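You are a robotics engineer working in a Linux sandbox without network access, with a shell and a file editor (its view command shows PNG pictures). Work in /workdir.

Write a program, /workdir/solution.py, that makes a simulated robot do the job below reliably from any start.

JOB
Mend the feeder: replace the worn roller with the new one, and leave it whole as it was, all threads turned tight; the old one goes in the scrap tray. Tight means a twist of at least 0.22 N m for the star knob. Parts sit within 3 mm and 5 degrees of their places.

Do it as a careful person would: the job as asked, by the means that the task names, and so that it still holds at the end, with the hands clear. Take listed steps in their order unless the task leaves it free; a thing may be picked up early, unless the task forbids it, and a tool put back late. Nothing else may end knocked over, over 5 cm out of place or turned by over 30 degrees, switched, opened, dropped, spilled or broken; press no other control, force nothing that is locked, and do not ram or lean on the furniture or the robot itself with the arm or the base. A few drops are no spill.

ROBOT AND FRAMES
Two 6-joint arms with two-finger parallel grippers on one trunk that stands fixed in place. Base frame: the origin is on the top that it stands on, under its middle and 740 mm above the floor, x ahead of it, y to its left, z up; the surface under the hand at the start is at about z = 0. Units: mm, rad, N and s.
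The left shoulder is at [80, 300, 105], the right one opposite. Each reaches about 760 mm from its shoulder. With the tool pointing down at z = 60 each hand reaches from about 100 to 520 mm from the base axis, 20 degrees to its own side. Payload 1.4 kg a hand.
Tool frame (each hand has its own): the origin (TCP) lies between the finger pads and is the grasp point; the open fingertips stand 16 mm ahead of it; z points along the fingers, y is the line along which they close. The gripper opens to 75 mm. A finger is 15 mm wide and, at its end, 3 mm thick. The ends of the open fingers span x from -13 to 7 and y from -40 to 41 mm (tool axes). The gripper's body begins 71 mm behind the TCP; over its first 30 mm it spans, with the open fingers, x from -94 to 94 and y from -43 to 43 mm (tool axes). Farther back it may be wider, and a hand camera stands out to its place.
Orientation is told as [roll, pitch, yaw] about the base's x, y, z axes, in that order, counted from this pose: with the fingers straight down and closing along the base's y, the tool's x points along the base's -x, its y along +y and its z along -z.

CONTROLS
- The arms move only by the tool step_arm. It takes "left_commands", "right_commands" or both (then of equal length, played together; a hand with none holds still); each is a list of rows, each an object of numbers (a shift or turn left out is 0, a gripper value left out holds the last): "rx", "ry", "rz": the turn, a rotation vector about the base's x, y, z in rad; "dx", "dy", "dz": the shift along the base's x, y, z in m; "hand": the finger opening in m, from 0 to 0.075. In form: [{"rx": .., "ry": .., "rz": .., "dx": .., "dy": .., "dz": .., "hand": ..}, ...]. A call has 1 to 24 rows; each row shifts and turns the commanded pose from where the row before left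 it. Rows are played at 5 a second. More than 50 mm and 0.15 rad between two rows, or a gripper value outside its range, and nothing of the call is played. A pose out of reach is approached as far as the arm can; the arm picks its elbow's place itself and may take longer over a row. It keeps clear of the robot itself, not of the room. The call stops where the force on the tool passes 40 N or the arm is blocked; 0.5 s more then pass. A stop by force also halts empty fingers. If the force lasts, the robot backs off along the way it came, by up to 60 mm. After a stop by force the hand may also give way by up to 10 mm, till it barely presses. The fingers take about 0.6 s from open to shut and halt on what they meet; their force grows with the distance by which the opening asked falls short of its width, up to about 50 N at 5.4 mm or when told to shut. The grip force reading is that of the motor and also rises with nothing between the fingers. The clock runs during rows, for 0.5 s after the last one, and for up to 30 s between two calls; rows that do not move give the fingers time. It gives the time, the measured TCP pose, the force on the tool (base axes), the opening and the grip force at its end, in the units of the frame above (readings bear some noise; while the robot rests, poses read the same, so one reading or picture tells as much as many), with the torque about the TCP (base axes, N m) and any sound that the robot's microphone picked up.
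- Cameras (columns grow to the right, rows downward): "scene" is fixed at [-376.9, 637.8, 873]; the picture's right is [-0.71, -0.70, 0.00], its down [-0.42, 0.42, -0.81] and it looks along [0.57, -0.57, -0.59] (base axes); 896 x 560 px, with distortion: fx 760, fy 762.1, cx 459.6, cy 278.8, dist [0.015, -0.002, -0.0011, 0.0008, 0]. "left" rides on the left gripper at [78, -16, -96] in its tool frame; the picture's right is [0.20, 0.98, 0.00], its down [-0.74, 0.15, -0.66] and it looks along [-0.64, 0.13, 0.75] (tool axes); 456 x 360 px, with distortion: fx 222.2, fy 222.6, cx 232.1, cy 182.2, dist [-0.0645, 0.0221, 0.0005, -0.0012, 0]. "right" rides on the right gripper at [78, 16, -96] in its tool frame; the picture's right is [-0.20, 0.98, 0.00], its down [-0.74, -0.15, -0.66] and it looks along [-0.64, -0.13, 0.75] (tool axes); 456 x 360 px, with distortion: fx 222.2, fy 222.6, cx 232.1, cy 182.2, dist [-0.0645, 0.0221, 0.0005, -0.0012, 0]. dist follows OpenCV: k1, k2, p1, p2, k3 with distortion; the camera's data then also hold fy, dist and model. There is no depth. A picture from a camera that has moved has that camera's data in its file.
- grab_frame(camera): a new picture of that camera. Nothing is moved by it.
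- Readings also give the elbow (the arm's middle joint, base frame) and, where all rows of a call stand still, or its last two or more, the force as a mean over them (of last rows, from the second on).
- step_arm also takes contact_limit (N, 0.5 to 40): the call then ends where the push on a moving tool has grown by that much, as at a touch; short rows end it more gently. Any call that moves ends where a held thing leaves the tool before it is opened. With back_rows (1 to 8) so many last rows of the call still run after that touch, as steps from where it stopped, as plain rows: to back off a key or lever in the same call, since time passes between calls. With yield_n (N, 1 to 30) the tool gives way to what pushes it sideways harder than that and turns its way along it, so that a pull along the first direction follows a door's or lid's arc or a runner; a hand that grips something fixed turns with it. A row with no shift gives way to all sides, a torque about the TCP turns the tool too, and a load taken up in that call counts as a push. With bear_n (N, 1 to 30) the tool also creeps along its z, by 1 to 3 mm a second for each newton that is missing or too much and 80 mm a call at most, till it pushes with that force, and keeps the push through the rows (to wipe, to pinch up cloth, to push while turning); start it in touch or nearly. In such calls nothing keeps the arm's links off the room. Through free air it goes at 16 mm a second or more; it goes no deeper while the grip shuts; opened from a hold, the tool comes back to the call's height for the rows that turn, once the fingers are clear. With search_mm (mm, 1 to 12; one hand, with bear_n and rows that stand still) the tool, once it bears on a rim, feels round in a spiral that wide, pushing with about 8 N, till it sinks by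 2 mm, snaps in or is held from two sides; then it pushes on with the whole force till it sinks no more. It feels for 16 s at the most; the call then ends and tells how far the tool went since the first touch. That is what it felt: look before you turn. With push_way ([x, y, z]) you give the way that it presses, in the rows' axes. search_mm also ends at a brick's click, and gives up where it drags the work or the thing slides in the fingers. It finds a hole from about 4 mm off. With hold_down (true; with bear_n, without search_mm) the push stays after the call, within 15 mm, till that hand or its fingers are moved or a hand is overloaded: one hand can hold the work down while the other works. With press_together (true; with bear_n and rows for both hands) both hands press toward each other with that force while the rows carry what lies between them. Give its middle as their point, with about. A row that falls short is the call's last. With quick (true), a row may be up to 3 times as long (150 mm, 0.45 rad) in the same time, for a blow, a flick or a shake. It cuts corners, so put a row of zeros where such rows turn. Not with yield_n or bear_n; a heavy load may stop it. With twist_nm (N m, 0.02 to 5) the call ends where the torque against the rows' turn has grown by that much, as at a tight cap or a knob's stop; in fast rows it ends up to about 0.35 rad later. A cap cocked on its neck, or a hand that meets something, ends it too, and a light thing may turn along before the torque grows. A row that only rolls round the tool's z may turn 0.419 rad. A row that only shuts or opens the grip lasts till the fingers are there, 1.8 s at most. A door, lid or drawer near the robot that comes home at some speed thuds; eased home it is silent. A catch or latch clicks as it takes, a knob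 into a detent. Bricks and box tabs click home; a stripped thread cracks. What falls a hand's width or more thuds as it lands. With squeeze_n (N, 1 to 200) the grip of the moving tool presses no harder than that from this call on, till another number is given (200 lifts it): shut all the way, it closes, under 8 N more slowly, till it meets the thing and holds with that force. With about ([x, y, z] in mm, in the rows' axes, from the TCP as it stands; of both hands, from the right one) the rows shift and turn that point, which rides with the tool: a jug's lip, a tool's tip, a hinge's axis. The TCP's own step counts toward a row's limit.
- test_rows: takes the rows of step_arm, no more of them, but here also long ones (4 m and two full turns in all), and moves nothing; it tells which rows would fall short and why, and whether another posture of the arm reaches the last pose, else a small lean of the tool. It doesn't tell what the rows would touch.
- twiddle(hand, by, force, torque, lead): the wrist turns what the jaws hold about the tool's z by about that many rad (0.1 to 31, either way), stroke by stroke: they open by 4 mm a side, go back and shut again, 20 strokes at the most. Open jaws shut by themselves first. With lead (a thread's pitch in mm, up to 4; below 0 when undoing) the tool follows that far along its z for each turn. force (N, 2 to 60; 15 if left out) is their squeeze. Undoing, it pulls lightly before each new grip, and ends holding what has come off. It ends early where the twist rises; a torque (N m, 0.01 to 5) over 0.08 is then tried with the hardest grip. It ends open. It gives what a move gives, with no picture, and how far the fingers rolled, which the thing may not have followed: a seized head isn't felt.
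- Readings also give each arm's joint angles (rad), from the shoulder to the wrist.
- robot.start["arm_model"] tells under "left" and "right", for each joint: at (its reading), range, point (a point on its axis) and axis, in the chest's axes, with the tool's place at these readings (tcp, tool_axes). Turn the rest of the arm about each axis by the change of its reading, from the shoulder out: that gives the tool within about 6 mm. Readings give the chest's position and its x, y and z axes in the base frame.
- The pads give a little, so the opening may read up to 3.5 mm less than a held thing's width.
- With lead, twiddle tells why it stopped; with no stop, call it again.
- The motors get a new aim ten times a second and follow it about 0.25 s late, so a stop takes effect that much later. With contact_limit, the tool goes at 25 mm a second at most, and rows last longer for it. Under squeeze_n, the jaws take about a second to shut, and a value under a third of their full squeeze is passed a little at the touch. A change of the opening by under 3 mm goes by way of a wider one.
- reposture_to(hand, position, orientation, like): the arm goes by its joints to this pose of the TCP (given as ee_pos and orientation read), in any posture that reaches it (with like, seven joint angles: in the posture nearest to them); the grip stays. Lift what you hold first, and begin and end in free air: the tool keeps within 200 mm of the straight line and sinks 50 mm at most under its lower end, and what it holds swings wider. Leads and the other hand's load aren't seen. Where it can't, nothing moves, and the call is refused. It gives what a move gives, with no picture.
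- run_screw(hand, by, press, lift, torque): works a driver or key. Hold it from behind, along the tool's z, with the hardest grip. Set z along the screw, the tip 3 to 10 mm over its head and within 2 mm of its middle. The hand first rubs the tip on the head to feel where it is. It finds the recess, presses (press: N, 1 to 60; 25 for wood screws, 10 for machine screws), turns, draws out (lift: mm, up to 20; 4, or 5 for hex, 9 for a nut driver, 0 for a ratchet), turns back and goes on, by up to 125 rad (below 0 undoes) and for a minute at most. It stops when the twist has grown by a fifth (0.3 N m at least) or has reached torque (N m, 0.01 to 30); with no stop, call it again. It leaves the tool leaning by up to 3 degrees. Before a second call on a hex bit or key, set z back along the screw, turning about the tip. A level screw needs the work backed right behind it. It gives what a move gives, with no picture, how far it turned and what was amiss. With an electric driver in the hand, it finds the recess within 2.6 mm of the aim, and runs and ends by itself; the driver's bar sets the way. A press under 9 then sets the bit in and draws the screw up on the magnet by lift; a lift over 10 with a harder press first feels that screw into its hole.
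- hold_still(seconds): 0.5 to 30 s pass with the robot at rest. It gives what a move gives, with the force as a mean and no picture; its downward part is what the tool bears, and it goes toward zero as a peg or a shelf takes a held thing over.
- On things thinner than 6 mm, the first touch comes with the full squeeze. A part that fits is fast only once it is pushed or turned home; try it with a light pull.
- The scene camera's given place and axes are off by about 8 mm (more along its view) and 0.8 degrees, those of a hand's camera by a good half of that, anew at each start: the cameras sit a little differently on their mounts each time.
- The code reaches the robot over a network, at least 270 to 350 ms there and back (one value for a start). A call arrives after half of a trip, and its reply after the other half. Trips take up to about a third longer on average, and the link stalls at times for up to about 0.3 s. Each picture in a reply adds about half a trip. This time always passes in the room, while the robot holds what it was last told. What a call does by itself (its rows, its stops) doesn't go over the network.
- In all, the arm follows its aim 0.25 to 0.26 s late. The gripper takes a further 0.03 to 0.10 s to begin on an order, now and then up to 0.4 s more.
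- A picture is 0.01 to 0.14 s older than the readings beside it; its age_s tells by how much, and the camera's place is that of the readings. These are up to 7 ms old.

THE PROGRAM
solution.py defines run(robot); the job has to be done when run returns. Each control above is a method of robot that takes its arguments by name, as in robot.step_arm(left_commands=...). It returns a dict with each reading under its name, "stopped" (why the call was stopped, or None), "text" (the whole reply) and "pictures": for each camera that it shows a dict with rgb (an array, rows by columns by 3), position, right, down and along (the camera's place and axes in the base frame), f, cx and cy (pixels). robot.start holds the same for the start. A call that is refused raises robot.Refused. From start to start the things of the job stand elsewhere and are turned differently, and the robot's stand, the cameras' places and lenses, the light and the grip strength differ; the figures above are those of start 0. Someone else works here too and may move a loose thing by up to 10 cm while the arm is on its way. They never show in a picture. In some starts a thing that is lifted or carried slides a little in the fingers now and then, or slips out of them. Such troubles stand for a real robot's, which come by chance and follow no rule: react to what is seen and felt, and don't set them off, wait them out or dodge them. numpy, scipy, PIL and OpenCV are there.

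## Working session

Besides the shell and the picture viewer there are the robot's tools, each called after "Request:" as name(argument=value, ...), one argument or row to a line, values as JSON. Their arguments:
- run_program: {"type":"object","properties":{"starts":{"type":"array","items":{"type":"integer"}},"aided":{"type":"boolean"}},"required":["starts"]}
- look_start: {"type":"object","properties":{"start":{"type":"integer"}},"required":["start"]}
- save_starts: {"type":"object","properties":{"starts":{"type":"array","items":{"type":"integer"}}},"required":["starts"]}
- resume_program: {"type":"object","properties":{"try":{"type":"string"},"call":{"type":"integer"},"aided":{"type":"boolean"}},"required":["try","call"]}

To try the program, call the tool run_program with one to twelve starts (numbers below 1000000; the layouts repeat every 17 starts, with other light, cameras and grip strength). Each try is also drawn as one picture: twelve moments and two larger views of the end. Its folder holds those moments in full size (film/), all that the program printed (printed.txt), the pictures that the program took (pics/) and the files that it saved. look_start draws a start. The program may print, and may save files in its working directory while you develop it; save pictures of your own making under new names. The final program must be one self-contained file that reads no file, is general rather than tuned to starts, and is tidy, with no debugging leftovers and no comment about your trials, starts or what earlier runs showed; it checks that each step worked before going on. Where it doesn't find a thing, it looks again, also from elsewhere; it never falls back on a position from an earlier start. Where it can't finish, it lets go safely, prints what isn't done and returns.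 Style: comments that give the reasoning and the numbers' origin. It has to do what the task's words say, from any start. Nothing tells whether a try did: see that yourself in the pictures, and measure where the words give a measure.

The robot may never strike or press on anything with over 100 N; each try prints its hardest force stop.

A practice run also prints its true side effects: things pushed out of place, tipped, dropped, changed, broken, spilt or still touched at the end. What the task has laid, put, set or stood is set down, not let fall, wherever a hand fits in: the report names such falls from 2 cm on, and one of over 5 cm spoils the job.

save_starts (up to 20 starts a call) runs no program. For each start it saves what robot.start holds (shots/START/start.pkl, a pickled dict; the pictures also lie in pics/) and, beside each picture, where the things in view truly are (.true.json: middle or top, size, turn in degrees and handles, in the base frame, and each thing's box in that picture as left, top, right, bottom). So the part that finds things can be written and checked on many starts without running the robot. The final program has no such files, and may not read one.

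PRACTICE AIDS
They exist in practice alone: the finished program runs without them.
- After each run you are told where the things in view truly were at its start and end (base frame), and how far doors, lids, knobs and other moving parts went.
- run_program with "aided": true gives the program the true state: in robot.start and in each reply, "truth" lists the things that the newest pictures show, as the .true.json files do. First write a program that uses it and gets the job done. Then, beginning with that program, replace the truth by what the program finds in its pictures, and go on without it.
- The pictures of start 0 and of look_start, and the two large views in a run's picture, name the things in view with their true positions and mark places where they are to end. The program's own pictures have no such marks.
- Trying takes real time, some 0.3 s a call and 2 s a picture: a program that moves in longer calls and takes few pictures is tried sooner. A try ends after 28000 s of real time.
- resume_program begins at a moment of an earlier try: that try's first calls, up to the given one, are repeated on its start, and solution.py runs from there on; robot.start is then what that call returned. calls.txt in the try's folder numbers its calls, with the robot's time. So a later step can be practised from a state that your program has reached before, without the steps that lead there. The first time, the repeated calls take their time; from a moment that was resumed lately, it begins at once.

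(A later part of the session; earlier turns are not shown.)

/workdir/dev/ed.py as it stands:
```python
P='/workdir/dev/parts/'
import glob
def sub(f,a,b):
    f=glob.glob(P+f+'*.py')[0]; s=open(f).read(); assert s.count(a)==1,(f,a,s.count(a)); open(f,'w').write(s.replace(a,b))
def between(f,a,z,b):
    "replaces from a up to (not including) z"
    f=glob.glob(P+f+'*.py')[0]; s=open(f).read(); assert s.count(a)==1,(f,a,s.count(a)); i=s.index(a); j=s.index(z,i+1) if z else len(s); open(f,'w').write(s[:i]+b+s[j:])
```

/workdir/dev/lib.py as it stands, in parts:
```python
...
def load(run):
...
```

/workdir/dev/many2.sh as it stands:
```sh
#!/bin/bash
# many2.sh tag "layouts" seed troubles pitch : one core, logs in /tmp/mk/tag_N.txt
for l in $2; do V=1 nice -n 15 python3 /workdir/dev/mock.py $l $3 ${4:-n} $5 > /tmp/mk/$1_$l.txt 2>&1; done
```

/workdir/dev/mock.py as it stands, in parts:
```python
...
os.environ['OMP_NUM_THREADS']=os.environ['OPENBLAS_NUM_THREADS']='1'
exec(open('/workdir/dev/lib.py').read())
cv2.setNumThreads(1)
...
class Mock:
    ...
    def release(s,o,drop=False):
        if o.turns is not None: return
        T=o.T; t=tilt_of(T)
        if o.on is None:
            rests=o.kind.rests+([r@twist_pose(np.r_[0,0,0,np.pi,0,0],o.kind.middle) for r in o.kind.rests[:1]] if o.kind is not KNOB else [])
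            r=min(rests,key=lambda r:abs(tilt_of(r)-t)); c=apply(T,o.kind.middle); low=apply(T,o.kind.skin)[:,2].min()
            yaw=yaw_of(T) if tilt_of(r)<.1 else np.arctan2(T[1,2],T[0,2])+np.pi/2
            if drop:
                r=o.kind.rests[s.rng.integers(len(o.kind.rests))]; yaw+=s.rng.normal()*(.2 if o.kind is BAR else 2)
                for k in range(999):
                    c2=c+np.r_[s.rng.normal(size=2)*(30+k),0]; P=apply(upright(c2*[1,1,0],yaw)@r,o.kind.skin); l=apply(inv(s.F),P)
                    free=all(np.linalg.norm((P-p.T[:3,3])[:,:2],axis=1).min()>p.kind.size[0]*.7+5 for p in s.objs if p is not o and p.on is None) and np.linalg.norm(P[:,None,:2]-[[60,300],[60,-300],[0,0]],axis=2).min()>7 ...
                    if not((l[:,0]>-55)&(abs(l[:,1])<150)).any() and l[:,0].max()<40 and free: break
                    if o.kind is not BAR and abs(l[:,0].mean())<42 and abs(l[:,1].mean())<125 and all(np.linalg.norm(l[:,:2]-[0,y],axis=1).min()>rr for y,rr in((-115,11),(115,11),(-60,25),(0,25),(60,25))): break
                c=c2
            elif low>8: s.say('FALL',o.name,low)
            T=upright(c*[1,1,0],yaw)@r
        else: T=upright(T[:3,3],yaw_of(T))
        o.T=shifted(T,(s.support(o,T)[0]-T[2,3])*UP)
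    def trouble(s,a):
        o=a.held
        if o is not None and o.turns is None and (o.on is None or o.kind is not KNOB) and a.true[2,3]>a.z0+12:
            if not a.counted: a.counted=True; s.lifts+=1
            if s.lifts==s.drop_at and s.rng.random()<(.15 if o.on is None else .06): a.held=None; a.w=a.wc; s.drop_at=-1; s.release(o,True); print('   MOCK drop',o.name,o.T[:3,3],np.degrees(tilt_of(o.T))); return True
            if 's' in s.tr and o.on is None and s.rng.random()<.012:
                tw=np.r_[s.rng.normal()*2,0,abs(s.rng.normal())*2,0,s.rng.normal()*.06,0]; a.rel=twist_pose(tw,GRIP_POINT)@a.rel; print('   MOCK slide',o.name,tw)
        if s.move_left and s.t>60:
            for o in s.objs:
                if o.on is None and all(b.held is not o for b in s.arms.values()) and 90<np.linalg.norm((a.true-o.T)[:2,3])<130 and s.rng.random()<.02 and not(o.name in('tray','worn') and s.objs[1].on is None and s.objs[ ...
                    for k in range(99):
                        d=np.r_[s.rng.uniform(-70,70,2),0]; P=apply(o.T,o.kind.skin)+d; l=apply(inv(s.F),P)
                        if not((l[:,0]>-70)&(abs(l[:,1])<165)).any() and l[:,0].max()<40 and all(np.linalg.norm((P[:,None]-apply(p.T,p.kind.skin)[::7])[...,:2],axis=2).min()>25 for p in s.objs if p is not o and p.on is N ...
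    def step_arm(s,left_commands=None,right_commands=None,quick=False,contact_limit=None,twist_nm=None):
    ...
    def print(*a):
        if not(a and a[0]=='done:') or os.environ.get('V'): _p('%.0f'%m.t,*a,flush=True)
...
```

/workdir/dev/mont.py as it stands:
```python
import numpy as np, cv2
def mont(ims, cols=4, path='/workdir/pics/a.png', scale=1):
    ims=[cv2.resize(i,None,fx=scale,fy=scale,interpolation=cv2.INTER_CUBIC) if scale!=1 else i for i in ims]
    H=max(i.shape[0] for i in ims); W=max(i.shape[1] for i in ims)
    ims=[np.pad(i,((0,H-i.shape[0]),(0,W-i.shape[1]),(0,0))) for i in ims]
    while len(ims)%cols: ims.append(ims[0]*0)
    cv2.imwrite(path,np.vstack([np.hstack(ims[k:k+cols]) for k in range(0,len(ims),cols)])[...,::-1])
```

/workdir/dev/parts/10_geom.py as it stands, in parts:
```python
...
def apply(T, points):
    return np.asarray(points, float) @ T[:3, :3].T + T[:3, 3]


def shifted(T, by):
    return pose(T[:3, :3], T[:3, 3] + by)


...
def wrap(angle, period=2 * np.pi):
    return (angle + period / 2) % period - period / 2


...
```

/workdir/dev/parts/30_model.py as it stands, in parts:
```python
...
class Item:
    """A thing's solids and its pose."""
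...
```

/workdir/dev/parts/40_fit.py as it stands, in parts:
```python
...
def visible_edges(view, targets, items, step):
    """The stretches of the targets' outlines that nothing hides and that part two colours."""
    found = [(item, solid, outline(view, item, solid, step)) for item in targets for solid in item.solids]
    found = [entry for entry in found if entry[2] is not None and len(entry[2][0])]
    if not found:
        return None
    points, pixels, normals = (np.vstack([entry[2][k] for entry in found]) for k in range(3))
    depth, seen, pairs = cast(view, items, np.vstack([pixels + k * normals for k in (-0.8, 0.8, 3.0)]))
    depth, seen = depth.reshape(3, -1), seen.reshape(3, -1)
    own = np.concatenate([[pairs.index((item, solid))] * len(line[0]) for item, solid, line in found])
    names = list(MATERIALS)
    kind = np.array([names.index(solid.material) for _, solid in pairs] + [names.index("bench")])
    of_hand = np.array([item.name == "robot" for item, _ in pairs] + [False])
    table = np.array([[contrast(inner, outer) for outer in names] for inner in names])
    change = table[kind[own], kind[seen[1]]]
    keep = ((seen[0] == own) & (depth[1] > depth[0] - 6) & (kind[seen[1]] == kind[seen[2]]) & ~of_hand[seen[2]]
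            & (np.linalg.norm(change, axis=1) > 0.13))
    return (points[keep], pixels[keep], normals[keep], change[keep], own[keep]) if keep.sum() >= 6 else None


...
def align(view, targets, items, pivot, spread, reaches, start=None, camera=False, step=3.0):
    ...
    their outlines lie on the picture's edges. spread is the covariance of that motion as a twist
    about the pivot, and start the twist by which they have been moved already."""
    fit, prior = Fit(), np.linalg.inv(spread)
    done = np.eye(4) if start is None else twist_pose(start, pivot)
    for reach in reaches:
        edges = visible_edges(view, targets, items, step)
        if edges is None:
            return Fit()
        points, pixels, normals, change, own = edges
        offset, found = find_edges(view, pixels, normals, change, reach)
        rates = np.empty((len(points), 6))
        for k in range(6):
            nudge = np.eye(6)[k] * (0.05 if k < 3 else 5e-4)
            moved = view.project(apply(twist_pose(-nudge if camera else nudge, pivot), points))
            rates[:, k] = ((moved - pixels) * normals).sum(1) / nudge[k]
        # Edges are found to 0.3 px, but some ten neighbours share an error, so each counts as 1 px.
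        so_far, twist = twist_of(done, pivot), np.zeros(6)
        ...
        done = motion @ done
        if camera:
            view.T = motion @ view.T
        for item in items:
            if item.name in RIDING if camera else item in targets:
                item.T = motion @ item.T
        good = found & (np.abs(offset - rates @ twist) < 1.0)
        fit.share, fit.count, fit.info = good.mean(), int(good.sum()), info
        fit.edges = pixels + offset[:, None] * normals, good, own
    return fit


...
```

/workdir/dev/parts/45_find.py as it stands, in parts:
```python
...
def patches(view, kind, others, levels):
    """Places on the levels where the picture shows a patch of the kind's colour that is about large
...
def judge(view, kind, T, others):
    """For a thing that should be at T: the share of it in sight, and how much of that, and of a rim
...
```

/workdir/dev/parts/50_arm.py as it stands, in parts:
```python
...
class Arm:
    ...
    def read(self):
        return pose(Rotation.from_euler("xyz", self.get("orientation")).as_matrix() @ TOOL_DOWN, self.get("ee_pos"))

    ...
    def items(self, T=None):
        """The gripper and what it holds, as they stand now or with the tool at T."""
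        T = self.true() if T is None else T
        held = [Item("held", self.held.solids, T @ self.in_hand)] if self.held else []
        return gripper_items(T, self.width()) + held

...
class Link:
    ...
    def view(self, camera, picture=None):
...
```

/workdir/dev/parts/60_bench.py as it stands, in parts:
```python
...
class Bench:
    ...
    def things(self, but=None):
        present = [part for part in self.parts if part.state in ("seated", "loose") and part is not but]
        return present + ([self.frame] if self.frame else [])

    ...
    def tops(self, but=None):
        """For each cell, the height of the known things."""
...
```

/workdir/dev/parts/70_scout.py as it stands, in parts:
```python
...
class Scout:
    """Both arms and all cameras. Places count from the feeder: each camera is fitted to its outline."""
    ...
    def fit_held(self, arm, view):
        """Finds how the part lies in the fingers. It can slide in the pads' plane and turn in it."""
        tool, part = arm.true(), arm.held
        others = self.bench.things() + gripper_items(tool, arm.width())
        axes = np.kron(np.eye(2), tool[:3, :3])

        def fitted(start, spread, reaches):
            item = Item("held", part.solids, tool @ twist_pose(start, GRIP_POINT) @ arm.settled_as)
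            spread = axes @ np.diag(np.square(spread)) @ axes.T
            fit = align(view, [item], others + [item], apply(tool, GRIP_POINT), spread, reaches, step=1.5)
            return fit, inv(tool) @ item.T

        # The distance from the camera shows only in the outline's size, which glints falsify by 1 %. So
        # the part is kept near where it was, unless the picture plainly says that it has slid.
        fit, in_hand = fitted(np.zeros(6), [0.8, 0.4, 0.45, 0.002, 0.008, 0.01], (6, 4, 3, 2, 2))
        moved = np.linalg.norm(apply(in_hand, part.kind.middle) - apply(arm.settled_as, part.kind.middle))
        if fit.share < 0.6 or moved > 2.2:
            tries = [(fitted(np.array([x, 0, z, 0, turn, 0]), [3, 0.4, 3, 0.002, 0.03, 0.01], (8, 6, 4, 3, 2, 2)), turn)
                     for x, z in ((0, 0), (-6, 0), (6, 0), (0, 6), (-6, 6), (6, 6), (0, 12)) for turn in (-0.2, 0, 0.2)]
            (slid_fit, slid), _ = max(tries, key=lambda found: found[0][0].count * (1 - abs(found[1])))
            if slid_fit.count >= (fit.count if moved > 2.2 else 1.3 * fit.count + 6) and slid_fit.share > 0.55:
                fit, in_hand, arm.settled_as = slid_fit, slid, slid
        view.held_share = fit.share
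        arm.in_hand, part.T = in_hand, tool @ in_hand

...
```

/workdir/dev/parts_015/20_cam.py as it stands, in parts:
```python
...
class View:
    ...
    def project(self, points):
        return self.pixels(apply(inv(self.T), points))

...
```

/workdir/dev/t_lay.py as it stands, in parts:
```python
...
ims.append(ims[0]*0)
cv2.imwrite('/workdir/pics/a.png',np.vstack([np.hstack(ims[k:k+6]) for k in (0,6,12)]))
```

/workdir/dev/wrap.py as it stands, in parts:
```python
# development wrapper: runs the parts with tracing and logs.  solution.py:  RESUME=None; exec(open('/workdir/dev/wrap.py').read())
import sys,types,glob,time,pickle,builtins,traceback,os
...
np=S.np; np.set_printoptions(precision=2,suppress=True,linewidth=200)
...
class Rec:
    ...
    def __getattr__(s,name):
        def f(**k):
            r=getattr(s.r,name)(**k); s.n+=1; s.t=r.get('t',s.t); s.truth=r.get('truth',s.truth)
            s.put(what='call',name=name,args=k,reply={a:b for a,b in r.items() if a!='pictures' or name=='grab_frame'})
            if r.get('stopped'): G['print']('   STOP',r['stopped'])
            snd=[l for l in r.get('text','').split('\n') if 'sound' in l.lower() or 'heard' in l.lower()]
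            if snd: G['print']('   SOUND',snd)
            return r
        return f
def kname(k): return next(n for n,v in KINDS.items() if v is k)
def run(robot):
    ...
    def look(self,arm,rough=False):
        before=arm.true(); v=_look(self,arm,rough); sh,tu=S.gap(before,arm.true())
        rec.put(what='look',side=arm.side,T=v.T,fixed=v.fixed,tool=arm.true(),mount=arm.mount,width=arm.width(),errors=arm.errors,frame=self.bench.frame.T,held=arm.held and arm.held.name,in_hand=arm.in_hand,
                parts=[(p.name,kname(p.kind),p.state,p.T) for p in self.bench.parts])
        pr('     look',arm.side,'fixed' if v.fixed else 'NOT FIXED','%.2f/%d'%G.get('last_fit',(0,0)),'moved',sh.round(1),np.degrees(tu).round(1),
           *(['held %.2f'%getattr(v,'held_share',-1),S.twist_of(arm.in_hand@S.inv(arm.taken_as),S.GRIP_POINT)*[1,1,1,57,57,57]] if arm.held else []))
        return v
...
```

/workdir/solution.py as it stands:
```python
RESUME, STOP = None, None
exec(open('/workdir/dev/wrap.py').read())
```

```bash
cd /workdir; ls /tmp/bash_jobs.1000/8d051795cc50; cat /tmp/bash_jobs.1000/8d051795cc50/stdout; ps aux | grep mock | head; ls -la /tmp/mk | tail -30
```

```text
pid
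rc
stderr
stdout
waiter
302    MOCK moved knob0 [ -7.34 -63.21   0.  ]
349    MOCK drop new [349.76  74.59  40.3 ] 90.0
349 the new roller slipped out of the fingers
392    MOCK moved bar [13.15 -8.15  0.  ]
509 the new roller was not found
695 the new roller was not found
882 the new roller was not found
1083 the new roller was not found
1284 the new roller was not found
RESULT ['0', '2', 'msd'] (('FAIL', ['new', 'collar1', 'bar', 'knob0', 'knob1']), [0.0, 0.0]) sim 1287 calls 587 pics 229 cpu 152 (mock 36)
114    MOCK slide knob1 [-0.06  0.    2.42  0.    0.02  0.  ]
333    MOCK moved knob0 [-35.15  29.57   0.  ]
361    MOCK moved collar1 [ 16.32 -62.36   0.  ]
365 the collar is not where it was
400    MOCK drop collar1 [279.76  49.08   0.  ] 0.0
400 the collar slipped out of the fingers
488 the right knob is not where it was
RESULT ['1', '2', 'msd'] ('OK', [0.43, 0.43]) sim 721 calls 309 pics 81 cpu 42 (mock 19)
74    MOCK moved new [-21.3   61.41   0.  ]
207    MOCK slide knob0 [1.04 0.   1.23 0.   0.14 0.  ]
209    MOCK moved tray [-51.13  35.79   0.  ]
234    MOCK drop bar [187.71 461.37   0.  ] 0.0
234 the bar slipped out of the fingers
273    MOCK slide bar [-0.28  0.    0.47  0.   -0.04  0.  ]
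357 the new roller is not where it was
RESULT ['2', '2', 'msd'] ('OK', [0.32, 0.43]) sim 683 calls 302 pics 84 cpu 41 (mock 19)
315    MOCK moved knob1 [-16.23  23.1    0.  ]
324    MOCK drop new [234.43 592.05  24.  ] 90.0
324 the new roller slipped out of the fingers
367    MOCK moved collar1 [-37.34  45.64   0.  ]
390    MOCK slide new [ 0.36  0.    4.28  0.   -0.    0.  ]
408 the collar is not where it was
462    MOCK slide bar [-0.57  0.    1.97  0.    0.06  0.  ]
583 the left knob is not where it was
RESULT ['3', '2', 'msd'] ('OK', [0.43, 0.43]) sim 699 calls 308 pics 83 cpu 43 (mock 19)
238    MOCK moved new [-65.35  -8.94   0.  ]
244    MOCK t=244 COLLISION bar new 3.0 [158.94 434.8   57.94]
265    MOCK slide collar1 [2.48 0.   1.07 0.   0.1  0.  ]
312 the new roller is not where it was
469 the new roller was not found
660 the new roller was not found
851 the new roller was not found
1043 the new roller was not found
1234 the new roller was not found
RESULT ['4', '2', 'msd'] (('FAIL', ['new', 'collar1', 'bar', 'knob0', 'knob1', 'bar turned']), [0.0, 0.0]) sim 1237 calls 554 pics 221 cpu 105 (mock 35)
74    MOCK moved new [-24.99 -22.37   0.  ]
85    MOCK moved new [-24.83  32.52   0.  ]
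341 the new roller is not where it was
417    MOCK drop bar [189.51 139.54   0.  ] 0.0
417 the bar slipped out of the fingers
RESULT ['5', '2', 'msd'] ('OK', [0.43, 0.43]) sim 690 calls 295 pics 78 cpu 42 (mock 20)
262    MOCK moved knob1 [ -0.2  -41.15   0.  ]
283    MOCK moved knob1 [11.23 67.25  0.  ]
318    MOCK drop new [334.49 499.94   0.  ] 0.0
318 the new roller slipped out of the fingers
343    MOCK slide new [-0.55  0.    4.84  0.   -0.04  0.  ]
370    MOCK slide collar1 [-2.12  0.    1.6   0.    0.03  0.  ]
515 the left knob is not where it was
RESULT ['6', '2', 'msd'] ('OK', [0.43, 0.43]) sim 634 calls 276 pics 72 cpu 40 (mock 19)
139    MOCK moved tray [-60.31   9.88   0.  ]
262    MOCK drop bar [149.47 171.21   0.  ] 0.0
262 the bar slipped out of the fingers
295    MOCK moved new [  8.99 -18.26   0.  ]
380 the new roller is not where it was
RESULT ['7', '2', 'msd'] ('OK', [0.43, 0.43]) sim 697 calls 304 pics 84 cpu 47 (mock 21)
78    MOCK moved new [-12.1  -10.34   0.  ]
79    MOCK moved new [26.19 37.39  0.  ]
218    MOCK t=218 COLLISION hand bar 2.2 [330.96 103.86  23.11]
316 the new roller is not where it was
339    MOCK slide new [0.81 0.   1.89 0.   0.02 0.  ]
536    MOCK drop knob1 [303.07 516.25  17.5 ] 90.0
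536 the left knob slipped out of the fingers
RESULT ['8', '2', 'msd'] ('OK', [0.43, 0.32]) sim 693 calls 298 pics 79 cpu 47 (mock 21)
300    MOCK moved tray [-7.97 -9.61  0.  ]
328    MOCK slide new [1.15 0.   1.41 0.   0.07 0.  ]
330    MOCK drop new [323.81 394.91  40.3 ] 90.0
330 the new roller slipped out of the fingers
512 the new roller was not found
730 the new roller was not found
942 the new roller was not found
1161 the new roller was not found
1379 the new roller was not found
RESULT ['9', '2', 'msd'] (('FAIL', ['new', 'collar1', 'bar', 'knob0', 'knob1']), [0.0, 0.0]) sim 1382 calls 605 pics 239 cpu 167 (mock 38)
437    MOCK slide new [ 0.23  0.    3.44  0.   -0.15  0.  ]
438 the new roller has turned in the fingers
465    MOCK slide new [0.3  0.   1.59 0.   0.23 0.  ]
468 the new roller has turned in the fingers
471    MOCK slide new [ 1.12  0.    1.51  0.   -0.11  0.  ]
571 the right knob is not where it was
596    MOCK slide knob0 [1.74 0.   1.87 0.   0.14 0.  ]
598 the right knob has turned in the fingers
623    MOCK slide knob0 [ 1.13  0.    1.99  0.   -0.05  0.  ]
RESULT ['10', '2', 'msd'] ('OK', [0.43, 0.32]) sim 829 calls 382 pics 109 cpu 67 (mock 23)
209    MOCK drop knob0 [191.16  55.74   9.37] 64.0
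209 the right knob slipped out of the fingers
215    MOCK moved knob0 [ 6.44 67.46  0.  ]
215    MOCK moved knob0 [-54.39 -10.47   0.  ]
263    MOCK slide knob0 [ 3.31  0.    0.48  0.   -0.05  0.  ]
395    MOCK slide collar1 [-0.14  0.    2.31  0.   -0.02  0.  ]
RESULT ['11', '2', 'msd'] ('OK', [0.43, 0.43]) sim 644 calls 284 pics 74 cpu 30 (mock 15)
62    MOCK moved new [-41.48 -49.63   0.  ]
246    MOCK moved knob0 [14.97 43.95  0.  ]
308 the new roller is not where it was
401 the right knob is not where it was
424    MOCK drop knob0 [245.52 159.53  26.  ] 179.99999914622634
424 the right knob slipped out of the fingers
496    MOCK slide knob0 [-1.55  0.    1.45  0.   -0.03  0.  ]
533    MOCK slide knob0 [-2.    0.    1.07  0.   -0.02  0.  ]
RESULT ['12', '2', 'msd'] ('OK', [0.32, 0.43]) sim 762 calls 345 pics 95 cpu 55 (mock 23)
251    MOCK moved knob1 [56.87 29.24  0.  ]
373    MOCK drop bar [260.4  253.57   0.  ] 0.0
373 the bar slipped out of the fingers
534 the left knob is not where it was
RESULT ['13', '2', 'msd'] ('OK', [0.54, 0.43]) sim 653 calls 287 pics 72 cpu 39 (mock 19)
65    MOCK moved new [-34.32 -50.98   0.  ]
298    MOCK moved new [ 9.53 68.83  0.  ]
351 the new roller is not where it was
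373    MOCK drop new [236.92 238.18   0.  ] 1.7075472925031877e-06
373 the new roller slipped out of the fingers
399    MOCK slide new [2.24 0.   1.32 0.   0.02 0.  ]
RESULT ['14', '2', 'msd'] ('OK', [0.43, 0.43]) sim 693 calls 297 pics 77 cpu 39 (mock 18)
114    MOCK slide knob1 [3.58 0.   1.52 0.   0.04 0.  ]
313    MOCK drop new [251.75 300.6    0.  ] 0.0
313 the new roller slipped out of the fingers
337    MOCK slide new [-0.36  0.    1.69  0.    0.01  0.  ]
522    MOCK slide knob1 [-0.07  0.    0.78  0.   -0.07  0.  ]
539    MOCK slide knob1 [1.92 0.   1.48 0.   0.07 0.  ]
RESULT ['15', '2', 'msd'] ('OK', [0.43, 0.43]) sim 635 calls 275 pics 70 cpu 33 (mock 16)
agent     5623  0.0  0.0   4320  2588 ?        S    22:13   0:00 grep mock
-rw-r--r-- 1 agent agent  6248 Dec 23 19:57 msd_12.txt
-rw-r--r-- 1 agent agent  6122 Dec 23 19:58 msd_13.txt
-rw-r--r-- 1 agent agent  5613 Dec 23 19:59 msd_14.txt
-rw-r--r-- 1 agent agent  5868 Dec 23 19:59 msd_15.txt
-rw-r--r-- 1 agent agent  4800 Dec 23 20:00 msd_16.txt
-rw-r--r-- 1 agent agent  5285 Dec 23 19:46 msd_2.txt
-rw-r--r-- 1 agent agent  5609 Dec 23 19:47 msd_3.txt
-rw-r--r-- 1 agent agent  3579 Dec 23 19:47 msd_4.txt
-rw-r--r-- 1 agent agent  5109 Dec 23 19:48 msd_5.txt
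-rw-r--r-- 1 agent agent  9654 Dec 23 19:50 msd_6.txt
-rw-r--r-- 1 agent agent  4235 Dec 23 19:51 msd_7.txt
-rw-r--r-- 1 agent agent  6352 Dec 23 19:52 msd_8.txt
-rw-r--r-- 1 agent agent  4757 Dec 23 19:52 msd_9.txt
-rw-r--r-- 1 agent agent  4813 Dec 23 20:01 p4_0.txt
-rw-r--r-- 1 agent agent  4790 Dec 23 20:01 p4_1.txt
-rw-r--r-- 1 agent agent  4717 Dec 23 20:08 p4_10.txt
-rw-r--r-- 1 agent agent  4657 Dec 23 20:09 p4_11.txt
-rw-r--r-- 1 agent agent  4585 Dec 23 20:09 p4_12.txt
-rw-r--r-- 1 agent agent  4725 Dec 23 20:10 p4_13.txt
-rw-r--r-- 1 agent agent  4692 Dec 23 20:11 p4_14.txt
-rw-r--r-- 1 agent agent  4916 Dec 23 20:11 p4_15.txt
-rw-r--r-- 1 agent agent  4712 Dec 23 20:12 p4_16.txt
-rw-r--r-- 1 agent agent  4598 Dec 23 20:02 p4_2.txt
-rw-r--r-- 1 agent agent  4676 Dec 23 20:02 p4_3.txt
-rw-r--r-- 1 agent agent  5106 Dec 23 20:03 p4_4.txt
-rw-r--r-- 1 agent agent  4749 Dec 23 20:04 p4_5.txt
-rw-r--r-- 1 agent agent  4720 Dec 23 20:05 p4_6.txt
-rw-r--r-- 1 agent agent  4798 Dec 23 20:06 p4_7.txt
-rw-r--r-- 1 agent agent  4658 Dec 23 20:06 p4_8.txt
-rw-r--r-- 1 agent agent  4733 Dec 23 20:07 p4_9.txt
```

```bash
cd /workdir; for l in 0 4 9; do echo == $l; grep -n -A28 -E 'slipped|is not where' /tmp/mk/${l}_2.txt | head -34 | cut -c1-160; done
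```

```text
== 0
54:349 the new roller slipped out of the fingers
55-354    locate new roller _ -> False  
56-355    locate new roller _ -> False  
57-357    locate new roller _ -> False  
58-360    locate new roller _ -> False  
59-364    locate new roller _ -> False  
60-367    locate new roller _ -> False  
61-368    locate new roller _ -> False  
62-371    locate new roller _ -> False  
63-374    locate new roller _ -> False  
64-378    locate new roller _ -> False  
65-390    locate new roller _ -> False  
66-391    locate new roller _ -> False  
67-392    MOCK moved bar [13.15 -8.15  0.  ]
68-400    locate new roller _ -> False  
69-408    locate new roller _ -> False  
70-414    locate new roller _ -> False  
71-418    locate new roller _ -> False  
72-418    locate new roller _ -> False  
73-426    locate new roller _ -> False  
74-430    locate new roller _ -> False  
75-440    locate new roller _ -> False  
76-444    locate new roller _ -> False  
77-444    locate new roller _ -> True  
78-454    locate new roller _ -> False  
79-454    inspect new roller -> False  2.1s
80-466    locate new roller _ -> False  1.7s
81-468    locate new roller _ -> False  
82-471    locate new roller _ -> False  
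== 4
52:312 the new roller is not where it was
53-315    locate new roller _ -> False  
54-315    locate new roller _ -> False  
55-318    locate new roller _ -> False  
56-320    locate new roller _ -> False  
57-323    locate new roller _ -> False  
58-327    locate new roller _ -> False  
59-328    locate new roller _ -> False  
60-331    locate new roller _ -> False  
61-336    locate new roller _ -> False  
62-340    locate new roller _ -> False  
63-344    locate new roller _ -> False  
64-344    locate new roller _ -> False  
65-348    locate new roller _ -> False  
66-352    locate new roller _ -> False  
67-355    locate new roller _ -> False  
68-359    locate new roller _ -> False  
69-360    locate new roller _ -> False  
70-363    locate new roller _ -> False  
71-391    calibrate right -> _  2.5s
72-395    locate new roller _ -> False  
73-412    locate new roller _ -> False  
74-428    locate new roller _ -> False  
75-428    locate new roller _ -> False  
76-432    locate new roller _ -> False  
77-434    locate new roller _ -> False  
78-438    locate new roller _ -> False  
79-441    locate new roller _ -> False  
80-442    locate new roller _ -> False  
== 9
54:330 the new roller slipped out of the fingers
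55-336    locate new roller _ -> False  
56-336    locate new roller _ -> False  
57-338    locate new roller _ -> False  
58-341    locate new roller _ -> False  
59-344    locate new roller _ -> False  
60-348    locate new roller _ -> True  
61-357    locate new roller _ -> False  
62-357    inspect new roller -> False  2.0s
63-357    locate new roller _ -> False  
64-361    locate new roller _ -> False  
65-365    locate new roller _ -> False  
66-370    locate new roller _ -> False  
67-374    locate new roller _ -> False  
68-375    locate new roller _ -> False  
69-383    locate new roller _ -> False  
70-386    locate new roller _ -> False  
71-392    locate new roller _ -> False  
72-402    locate new roller _ -> False  
73-402    locate new roller _ -> False  
74-406    locate new roller _ -> False  
75-434    calibrate right -> _  2.1s
76-438    locate new roller _ -> False  
77-455    locate new roller _ -> False  
78-470    locate new roller _ -> False  
79-471    locate new roller _ -> False  
80-475    locate new roller _ -> False  
81-477    locate new roller _ -> False  
82-481    locate new roller _ -> False  
```

```bash
cd /workdir; cat > dev/t_loc.py <<'E'
# usage: t_loc.py layout seed troubles nth : stops the mock at the nth failed locate and pickles job+views
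import sys; A=sys.argv; sys.argv=['x']
src=open('/workdir/dev/mock.py').read().split("if __name__")[0]; exec(src)
class Over(BaseException): pass
m=Mock(int(A[1]),int(A[2]),A[3]); _loc=Scout.locate; fails=[]
def loc(self,part,views):
    T=part.T; r=_loc(self,part,views)
    if not r and T is not None:
        fails.append(views)
        if len(fails)>=int(A[4]):
            self.link.robot=None; k=[n for n,v in globals().items() if v is part.kind][0]
            pickle.dump(dict(fails=fails,things=[(p.name,p.solids,p.T) for p in self.bench.things(part)],kind=k,T=T,true=[(o.name,self.bench.frame.T@inv(m.F)@o.T) for o in m.objs],tops=self.bench.tops(part)),open(f'/tmp/loc_{A[1]}.pkl','wb')); raise Over
    return r
Scout.locate=loc
try: run(m)
except Over: pass
E
(python3 dev/t_loc.py 0 2 msd 4 >/dev/null; python3 dev/t_loc.py 9 2 msd 4 > /dev/null) & python3 dev/t_loc.py 4 2 msd 4 >/dev/null; wait
cat > /tmp/t2.py <<'E'
exec(open('/workdir/dev/lib.py').read())
ims=[]
for l in (0,4,9):
    d=pickle.load(open(f'/tmp/loc_{l}.pkl','rb')); kind=globals()[d['kind']]; Tt=dict(d['true'])['new']; things=[Item(*t) for t in d['things']]
    for (v,) in d['fails']:
        o=things+v.robot; print(l,'true judge',np.round(judge(v,kind,Tt,o),2),Tt[:3,3],[p.round() for p in patches(v,kind,o,[0,16.3])])
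        a=v.rgb.copy(); u=v.project(apply(Tt,kind.middle)).astype(int); cv2.circle(a,tuple(u.tolist()),4,(255,0,0),1)
        ims.append(cv2.resize(a,(456,360)))
cv2.imwrite('/workdir/pics/a.png',np.vstack([np.hstack(ims[i:i+4]) for i in (0,4,8)])[...,::-1])
E
python3 /tmp/t2.py
```

```text
0 true judge [0.81 0.93] [351.33  76.3   40.3 ] [array([383.,  68.,   0.]), array([377.,  75.,  16.])]
0 true judge [0. 0.] [351.33  76.3   40.3 ] []
0 true judge [0.82 0.94] [351.33  76.3   40.3 ] [array([383.,  68.,   0.]), array([377.,  75.,  16.])]
0 true judge [0.79 0.91] [351.33  76.3   40.3 ] [array([389.,  73.,   0.]), array([377.,  74.,  16.])]
4 true judge [0.97 0.88] [143.12 498.87   0.  ] [array([141., 503.,   0.]), array([142., 496.,  16.])]
4 true judge [0.66 0.71] [143.12 498.87   0.  ] [array([131., 493.,   0.]), array([118., 474.,  16.])]
4 true judge [0.94 0.88] [143.12 498.87   0.  ] [array([142., 504.,   0.]), array([141., 494.,  16.])]
4 true judge [0.94 0.87] [143.12 498.87   0.  ] [array([142., 503.,   0.]), array([139., 495.,  16.])]
9 true judge [0.71 0.65] [322.18 397.02  40.3 ] [array([336., 431.,   0.]), array([324., 424.,  16.])]
9 true judge [0.82 0.37] [322.18 397.02  40.3 ] [array([344., 406.,   0.]), array([315., 428.,  16.])]
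9 true judge [0.73 0.63] [322.18 397.02  40.3 ] [array([337., 432.,   0.]), array([325., 424.,  16.])]
9 true judge [0.45 0.85] [322.18 397.02  40.3 ] [array([329., 441.,   0.]), array([317., 430.,  16.])]
```

View /workdir/pics/a.png

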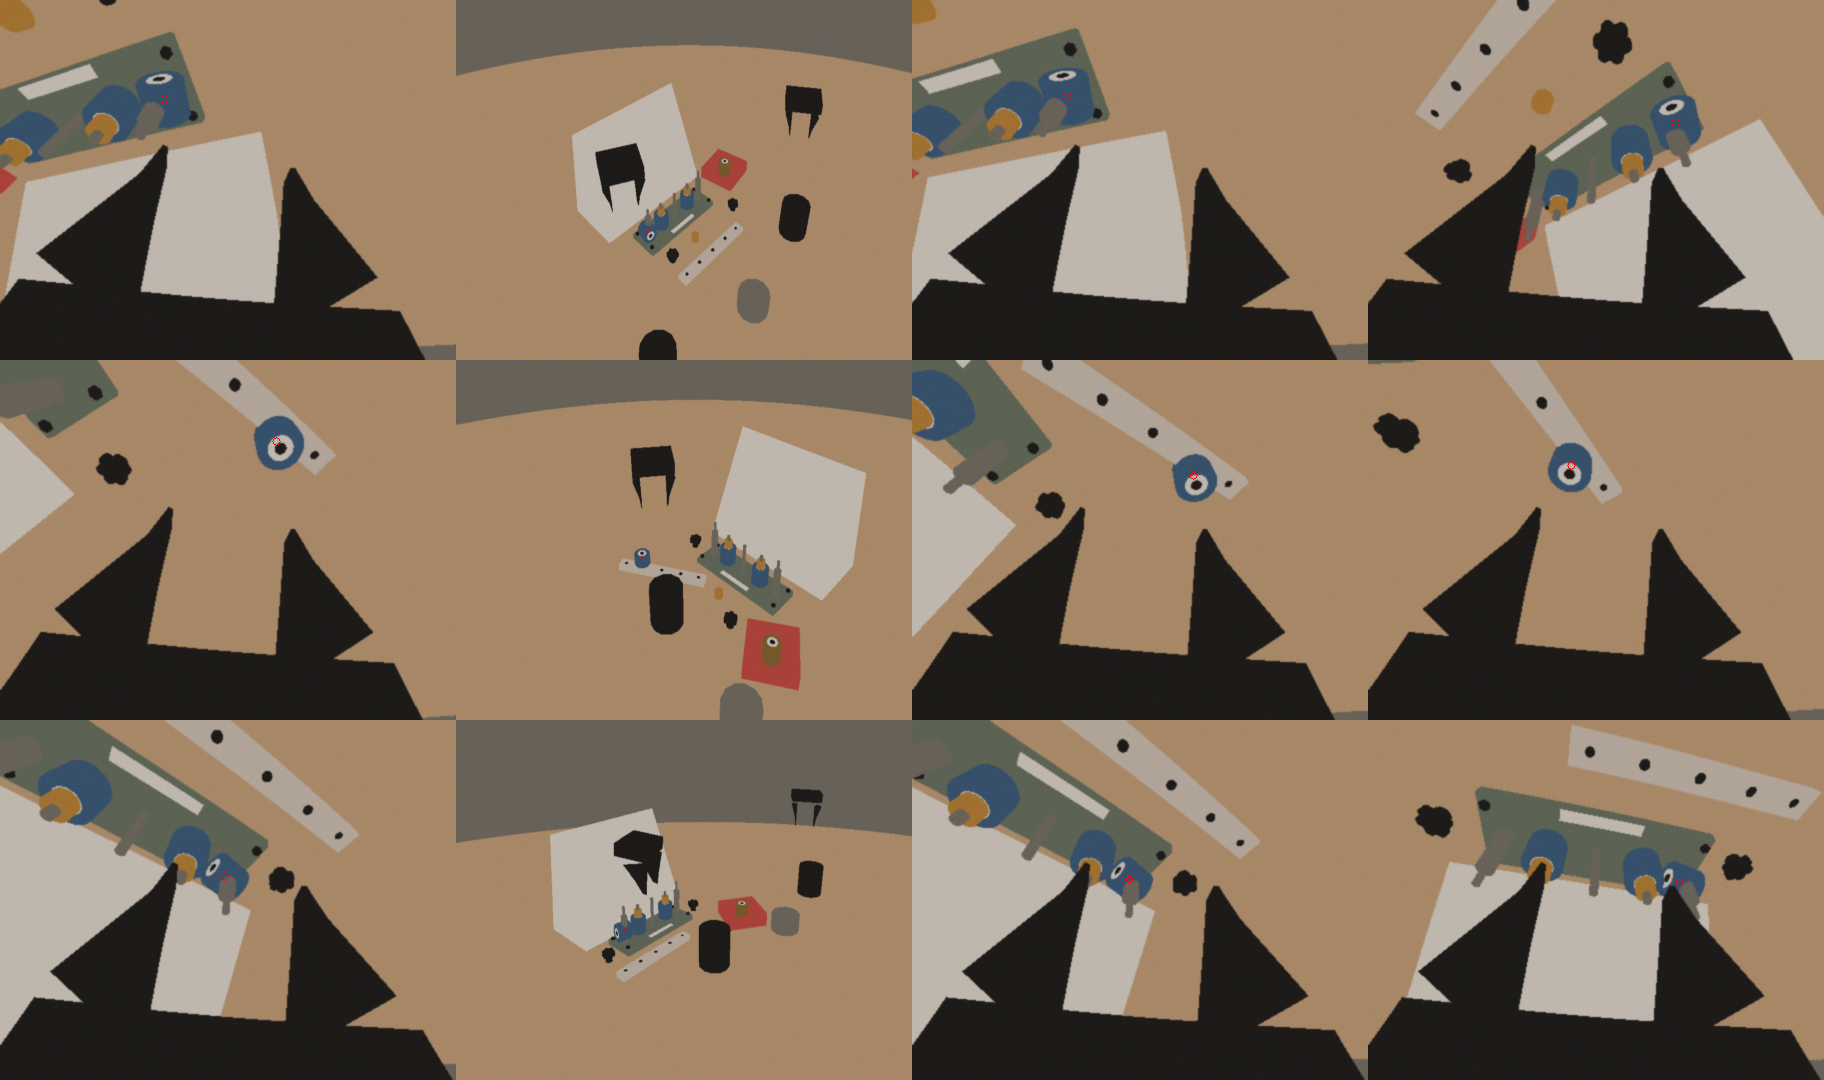

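```bash
cd /workdir; cat > /tmp/e3.py <<'E'
exec(open('/workdir/dev/ed.py').read())
sub('40','        fit.edges = pixels + offset[:, None] * normals, good, own\n','')
sub('40','        points, pixels, normals, change, own = edges','        points, pixels, normals, change = edges')
sub('40','change[keep], own[keep]) if','change[keep]) if')
sub('70','        view.held_share = fit.share\n','')
f='/workdir/dev/mock.py'; s=open(f).read()
s=s.replace("all(np.linalg.norm(l[:,:2]-[0,y],axis=1).min()>rr for","all(np.linalg.norm(l[:,:2].mean(0)-[0,y])>rr+o.kind.size[0]*.6 for")
s=s.replace("for p in s.objs if p is not o and p.on is None): o.T=shifted(o.T,d)","for p in s.objs if p is not o and p.on is None) and not(a.held is not None and a.held.kind is BAR): o.T=shifted(o.T,d)")
open(f,'w').write(s)
f='/workdir/dev/wrap.py'; s=open(f).read()
s=s.replace("getattr(v,'held_share',-1)","G.get('held_fit',-1)")
s=s.replace("        return f\n    G['align']","        if a[1] and a[1][0].name=='held' and len(a[5])==5: G['held_fit']=f.share\n        return f\n    G['align']")
open(f,'w').write(s)
E
python3 /tmp/e3.py
cat > dev/head.txt <<'E'
"""Mends the feeder: takes off the knobs, the bar and the worn roller's collar, scraps the worn roller, and
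builds it all up again with the new one. Lengths are in mm, angles in rad, poses are 4x4 matrices.

The arms read degrees wrong, so every close picture is fitted to the feeder's known outline and corrects
them. Every step checks its result and can be begun again from the state that it finds."""
E
cat > dev/build.py <<'E'
import glob,re
text=open('/workdir/dev/head.txt').read()+'\n\n\n'.join(open(f).read().strip('\n') for f in sorted(glob.glob('/workdir/dev/parts/*.py')))+'\n'
compile(text,'solution.py','exec'); open('/workdir/solution.py','w').write(text); print(text.count('\n'),'lines')
E
cat > dev/dev.sh <<'E'
#!/bin/bash
# dev.sh [RESUME] [STOP] [FAULT]: makes solution.py the tracing wrapper
printf 'RESUME, STOP, FAULT = %s, %s, %s\nexec(open("/workdir/dev/wrap.py").read())\n' "${1:-None}" "${2:-None}" "${3:-None}" > /workdir/solution.py
E
chmod +x dev/dev.sh; dev/dev.sh; cat solution.py; cp -r dev/parts dev/parts_016; timeout 200 python3 dev/mock.py 16 3 msd | tail -5
(nohup sh -c "dev/many2.sh a3 '0 1 2 3 4 5 6 7 8 9 10 11 12 13 14 15' 3 msd; dev/many2.sh a4 '0 1 2 3 4 5 6 7 8 9 10 11 12 13 14 15 16' 4 msd" >/dev/null 2>&1 &)
```

```text
RESUME, STOP, FAULT = None, None, None
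exec(open("/workdir/dev/wrap.py").read())
614    MOCK slide knob1 [-0.66  0.    0.89  0.   -0.08  0.  ]
643    MOCK slide knob1 [-2.21  0.    1.76  0.   -0.06  0.  ]
664 the left knob does not take the thread
667    MOCK slide knob1 [-0.77  0.    0.86  0.    0.03  0.  ]
RESULT ['16', '3', 'msd'] ('OK', [0.32, 0.43]) sim 783 calls 361 pics 98 cpu 36 (mock 17)
```

Request:
run_program(
  starts=[26,27,28,29],
)

```text
start 26: the program ran to its end; ended at 678 s after 276 calls; force stops 0; side effects: none; picture: runs/017_start26/film.png
truly, at the start (base frame, mm): rubber roller middle [320.0, 360.0, 43.0], turned -90.0 degrees; brass collar middle [320.0, 360.0, 73.0], turned -90.0 degrees; new roller middle [134.0, 441.0, 21.0], turned 156.0 degrees; brass collar middle [320.0, 300.0, 73.0], turned -90.0 degrees; rubber roller middle [320.0, 240.0, 43.0], turned -90.0 degrees; brass collar middle [320.0, 240.0, 73.0], turned -90.0 degrees; bridge bar middle [320.0, 300.0, 90.0], turned -90.0 degrees; star knob middle [320.0, 415.0, 110.0], turned -90.0 degrees; star knob middle [320.0, 185.0, 110.0], turned -90.0 degrees; worn roller middle [320.0, 300.0, 43.0], turned -90.0 degrees; leaflet middle [620.0, 294.0, 133.0], turned -93.0 degrees; edge band roll middle [650.0, -200.0, 11.0], turned -65.0 degrees; scrap tray middle [155.0, 48.0, 18.0], turned -67.0 degrees
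truly, at the end (base frame, mm): rubber roller middle [320.0, 360.0, 43.0], turned -90.0 degrees; brass collar middle [320.0, 360.0, 73.0], turned -90.0 degrees; new roller middle [320.0, 300.0, 43.0], turned 140.0 degrees; brass collar middle [320.0, 300.0, 73.0], turned -91.0 degrees; rubber roller middle [320.0, 240.0, 43.0], turned -90.0 degrees; brass collar middle [320.0, 240.0, 73.0], turned -90.0 degrees; bridge bar middle [320.0, 299.0, 90.0], turned -90.0 degrees; star knob middle [320.0, 415.0, 110.0], turned -39.0 degrees; star knob middle [320.0, 185.0, 110.0], turned -26.0 degrees; worn roller middle [152.0, 48.0, 25.0], turned 120.0 degrees
130 #46 done: take off the left knob
236 #77 done: take off the right knob
266 #96 done: take off the bar
294 #112 done: take off the collar
324 #128 done: put the worn roller in the scrap tray
334 #132 the left hand met something on its way down
361 #150 done: put on the new roller
393 #172 done: put on the collar
421 #189 done: put on the bar
538 #226 done: put on the right knob
544 #228 the left knob is not where it was
675 #275 done: put on the left knob
678 #276 END real 1275 cpu 39

start 27: the program ran to its end; ended at 752 s after 309 calls; force stops 0; side effects: none; picture: runs/017_start27/film.png
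truly, at the start (base frame, mm): rubber roller middle [370.0, 110.0, 43.0], turned -90.0 degrees; new roller middle [354.0, 341.0, 21.0], turned 130.0 degrees; rubber roller middle [370.0, -10.0, 43.0], turned -90.0 degrees; bridge bar middle [370.0, 50.0, 90.0], turned -90.0 degrees; star knob middle [370.0, 165.0, 110.0], turned -90.0 degrees; star knob middle [370.0, -65.0, 110.0], turned -90.0 degrees; worn roller middle [370.0, 50.0, 43.0], turned -90.0 degrees; scrap tray top [209.0, -226.0, 4.0], turned -54.0 degrees; scrap tray middle [209.0, -226.0, 18.0], turned -54.0 degrees; leaflet middle [623.0, 18.0, 133.0], turned -86.0 degrees; edge band roll middle [700.0, -450.0, 11.0], turned -65.0 degrees
truly, at the end (base frame, mm): rubber roller middle [370.0, 110.0, 43.0], turned -90.0 degrees; brass collar middle [370.0, 110.0, 73.0], turned -90.0 degrees; new roller middle [370.0, 50.0, 43.0], turned 29.0 degrees; brass collar middle [370.0, 50.0, 73.0], turned -92.0 degrees; rubber roller middle [370.0, -10.0, 43.0], turned -90.0 degrees; brass collar middle [370.0, -10.0, 73.0], turned -90.0 degrees; bridge bar middle [370.0, 51.0, 90.0], turned -90.0 degrees; star knob middle [370.0, 165.0, 110.0], turned -28.0 degrees; star knob middle [370.0, -65.0, 110.0], turned -24.0 degrees; worn roller middle [217.0, -203.0, 25.0], turned -135.0 degrees; scrap tray top [209.0, -226.0, 4.0], turned -54.0 degrees; scrap tray middle [209.0, -226.0, 18.0], turned -54.0 degrees
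143 #49 done: take off the left knob
279 #94 done: take off the right knob
316 #115 done: take off the bar
342 #131 done: take off the collar
376 #149 done: put the worn roller in the scrap tray
425 #179 done: put on the new roller
461 #205 done: put on the collar
489 #224 done: put on the bar
614 #264 done: put on the right knob
746 #308 done: put on the left knob
752 #309 END real 1377 cpu 42

start 28: the program ran to its end; ended at 445 s after 194 calls; force stops 0; side effects: none; picture: runs/017_start28/film.png
truly, at the start (base frame, mm): rubber roller middle [320.0, 260.0, 43.0], turned -90.0 degrees; brass collar middle [320.0, 260.0, 73.0], turned -90.0 degrees; new roller middle [255.0, 461.0, 21.0], turned -178.0 degrees; brass collar middle [320.0, 200.0, 73.0], turned -90.0 degrees; rubber roller middle [320.0, 140.0, 43.0], turned -90.0 degrees; brass collar middle [320.0, 140.0, 73.0], turned -90.0 degrees; bridge bar middle [320.0, 200.0, 90.0], turned -90.0 degrees; star knob middle [320.0, 315.0, 110.0], turned -90.0 degrees; star knob middle [320.0, 85.0, 110.0], turned -90.0 degrees; worn roller middle [320.0, 200.0, 43.0], turned -90.0 degrees; scrap tray top [275.0, -47.0, 4.0], turned -104.0 degrees; leaflet middle [597.0, 171.0, 133.0], turned -109.0 degrees; edge band roll middle [650.0, -300.0, 11.0], turned -65.0 degrees; scrap tray middle [275.0, -47.0, 18.0], turned -104.0 degrees
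truly, at the end (base frame, mm): rubber roller middle [320.0, 260.0, 43.0], turned -90.0 degrees; brass collar middle [320.0, 260.0, 73.0], turned -90.0 degrees; new roller middle [320.0, 200.0, 43.0], turned 43.0 degrees; brass collar middle [320.0, 200.0, 73.0], turned -95.0 degrees; rubber roller middle [320.0, 140.0, 43.0], turned -90.0 degrees; brass collar middle [320.0, 140.0, 73.0], turned -90.0 degrees; bridge bar middle [92.0, 211.0, 7.0], turned -123.0 degrees; star knob middle [316.0, 411.0, 13.0], turned -62.0 degrees; star knob middle [201.0, 97.0, 13.0], turned -61.0 degrees; worn roller middle [270.0, -46.0, 25.0], turned -77.0 degrees; scrap tray top [275.0, -47.0, 4.0], turned -104.0 degrees
138 #48 done: take off the left knob
245 #78 done: take off the right knob
274 #97 done: take off the bar
302 #114 done: take off the collar
331 #130 done: put the worn roller in the scrap tray
372 #154 done: put on the new roller
408 #181 done: put on the collar
413 #183 the bar is not where it was
434 #192 no hand can get hold of the bar
434 #192 no hand can get hold of the bar
434 #192 no hand can get hold of the bar
434 #192 no hand can get hold of the bar
434 #192 no hand can get hold of the bar
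434 #192 giving up, as no hand can get hold of the bar; not done: put on the bar, put on the right knob, put on the left knob
445 #194 END real 805 cpu 36

start 29: the program ran to its end; ended at 732 s after 295 calls; force stops 0; side effects: none; picture: runs/017_start29/film.png
truly, at the start (base frame, mm): rubber roller middle [320.0, 310.0, 43.0], turned -90.0 degrees; brass collar middle [320.0, 310.0, 73.0], turned -90.0 degrees; new roller middle [201.0, 410.0, 21.0], turned 174.0 degrees; brass collar middle [320.0, 250.0, 73.0], turned -90.0 degrees; rubber roller middle [320.0, 190.0, 43.0], turned -90.0 degrees; brass collar middle [320.0, 190.0, 73.0], turned -90.0 degrees; bridge bar middle [320.0, 250.0, 90.0], turned -90.0 degrees; star knob middle [320.0, 365.0, 110.0], turned -90.0 degrees; star knob middle [320.0, 135.0, 110.0], turned -90.0 degrees; worn roller middle [320.0, 250.0, 43.0], turned -90.0 degrees; scrap tray top [319.0, -23.0, 4.0], turned -110.0 degrees; leaflet middle [618.0, 187.0, 133.0], turned -103.0 degrees; edge band roll middle [650.0, -250.0, 11.0], turned -65.0 degrees; scrap tray middle [319.0, -23.0, 18.0], turned -110.0 degrees
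truly, at the end (base frame, mm): rubber roller middle [320.0, 310.0, 43.0], turned -90.0 degrees; brass collar middle [320.0, 310.0, 73.0], turned -90.0 degrees; new roller middle [320.0, 250.0, 43.0], turned 52.0 degrees; brass collar middle [320.0, 250.0, 73.0], turned -91.0 degrees; rubber roller middle [320.0, 190.0, 43.0], turned -90.0 degrees; brass collar middle [320.0, 190.0, 73.0], turned -90.0 degrees; bridge bar middle [320.0, 251.0, 90.0], turned -90.0 degrees; star knob middle [320.0, 365.0, 110.0], turned 73.0 degrees; star knob middle [320.0, 135.0, 110.0], turned -34.0 degrees; worn roller middle [320.0, -26.0, 25.0], turned -60.0 degrees; scrap tray top [319.0, -23.0, 4.0], turned -110.0 degrees
135 #46 done: take off the left knob
250 #78 done: take off the right knob
275 #94 done: take off the bar
302 #110 done: take off the collar
332 #126 done: put the worn roller in the scrap tray
367 #144 done: put on the new roller
402 #169 done: put on the collar
433 #189 done: put on the bar
575 #237 done: put on the right knob
728 #294 done: put on the left knob
732 #295 END real 1340 cpu 41
```

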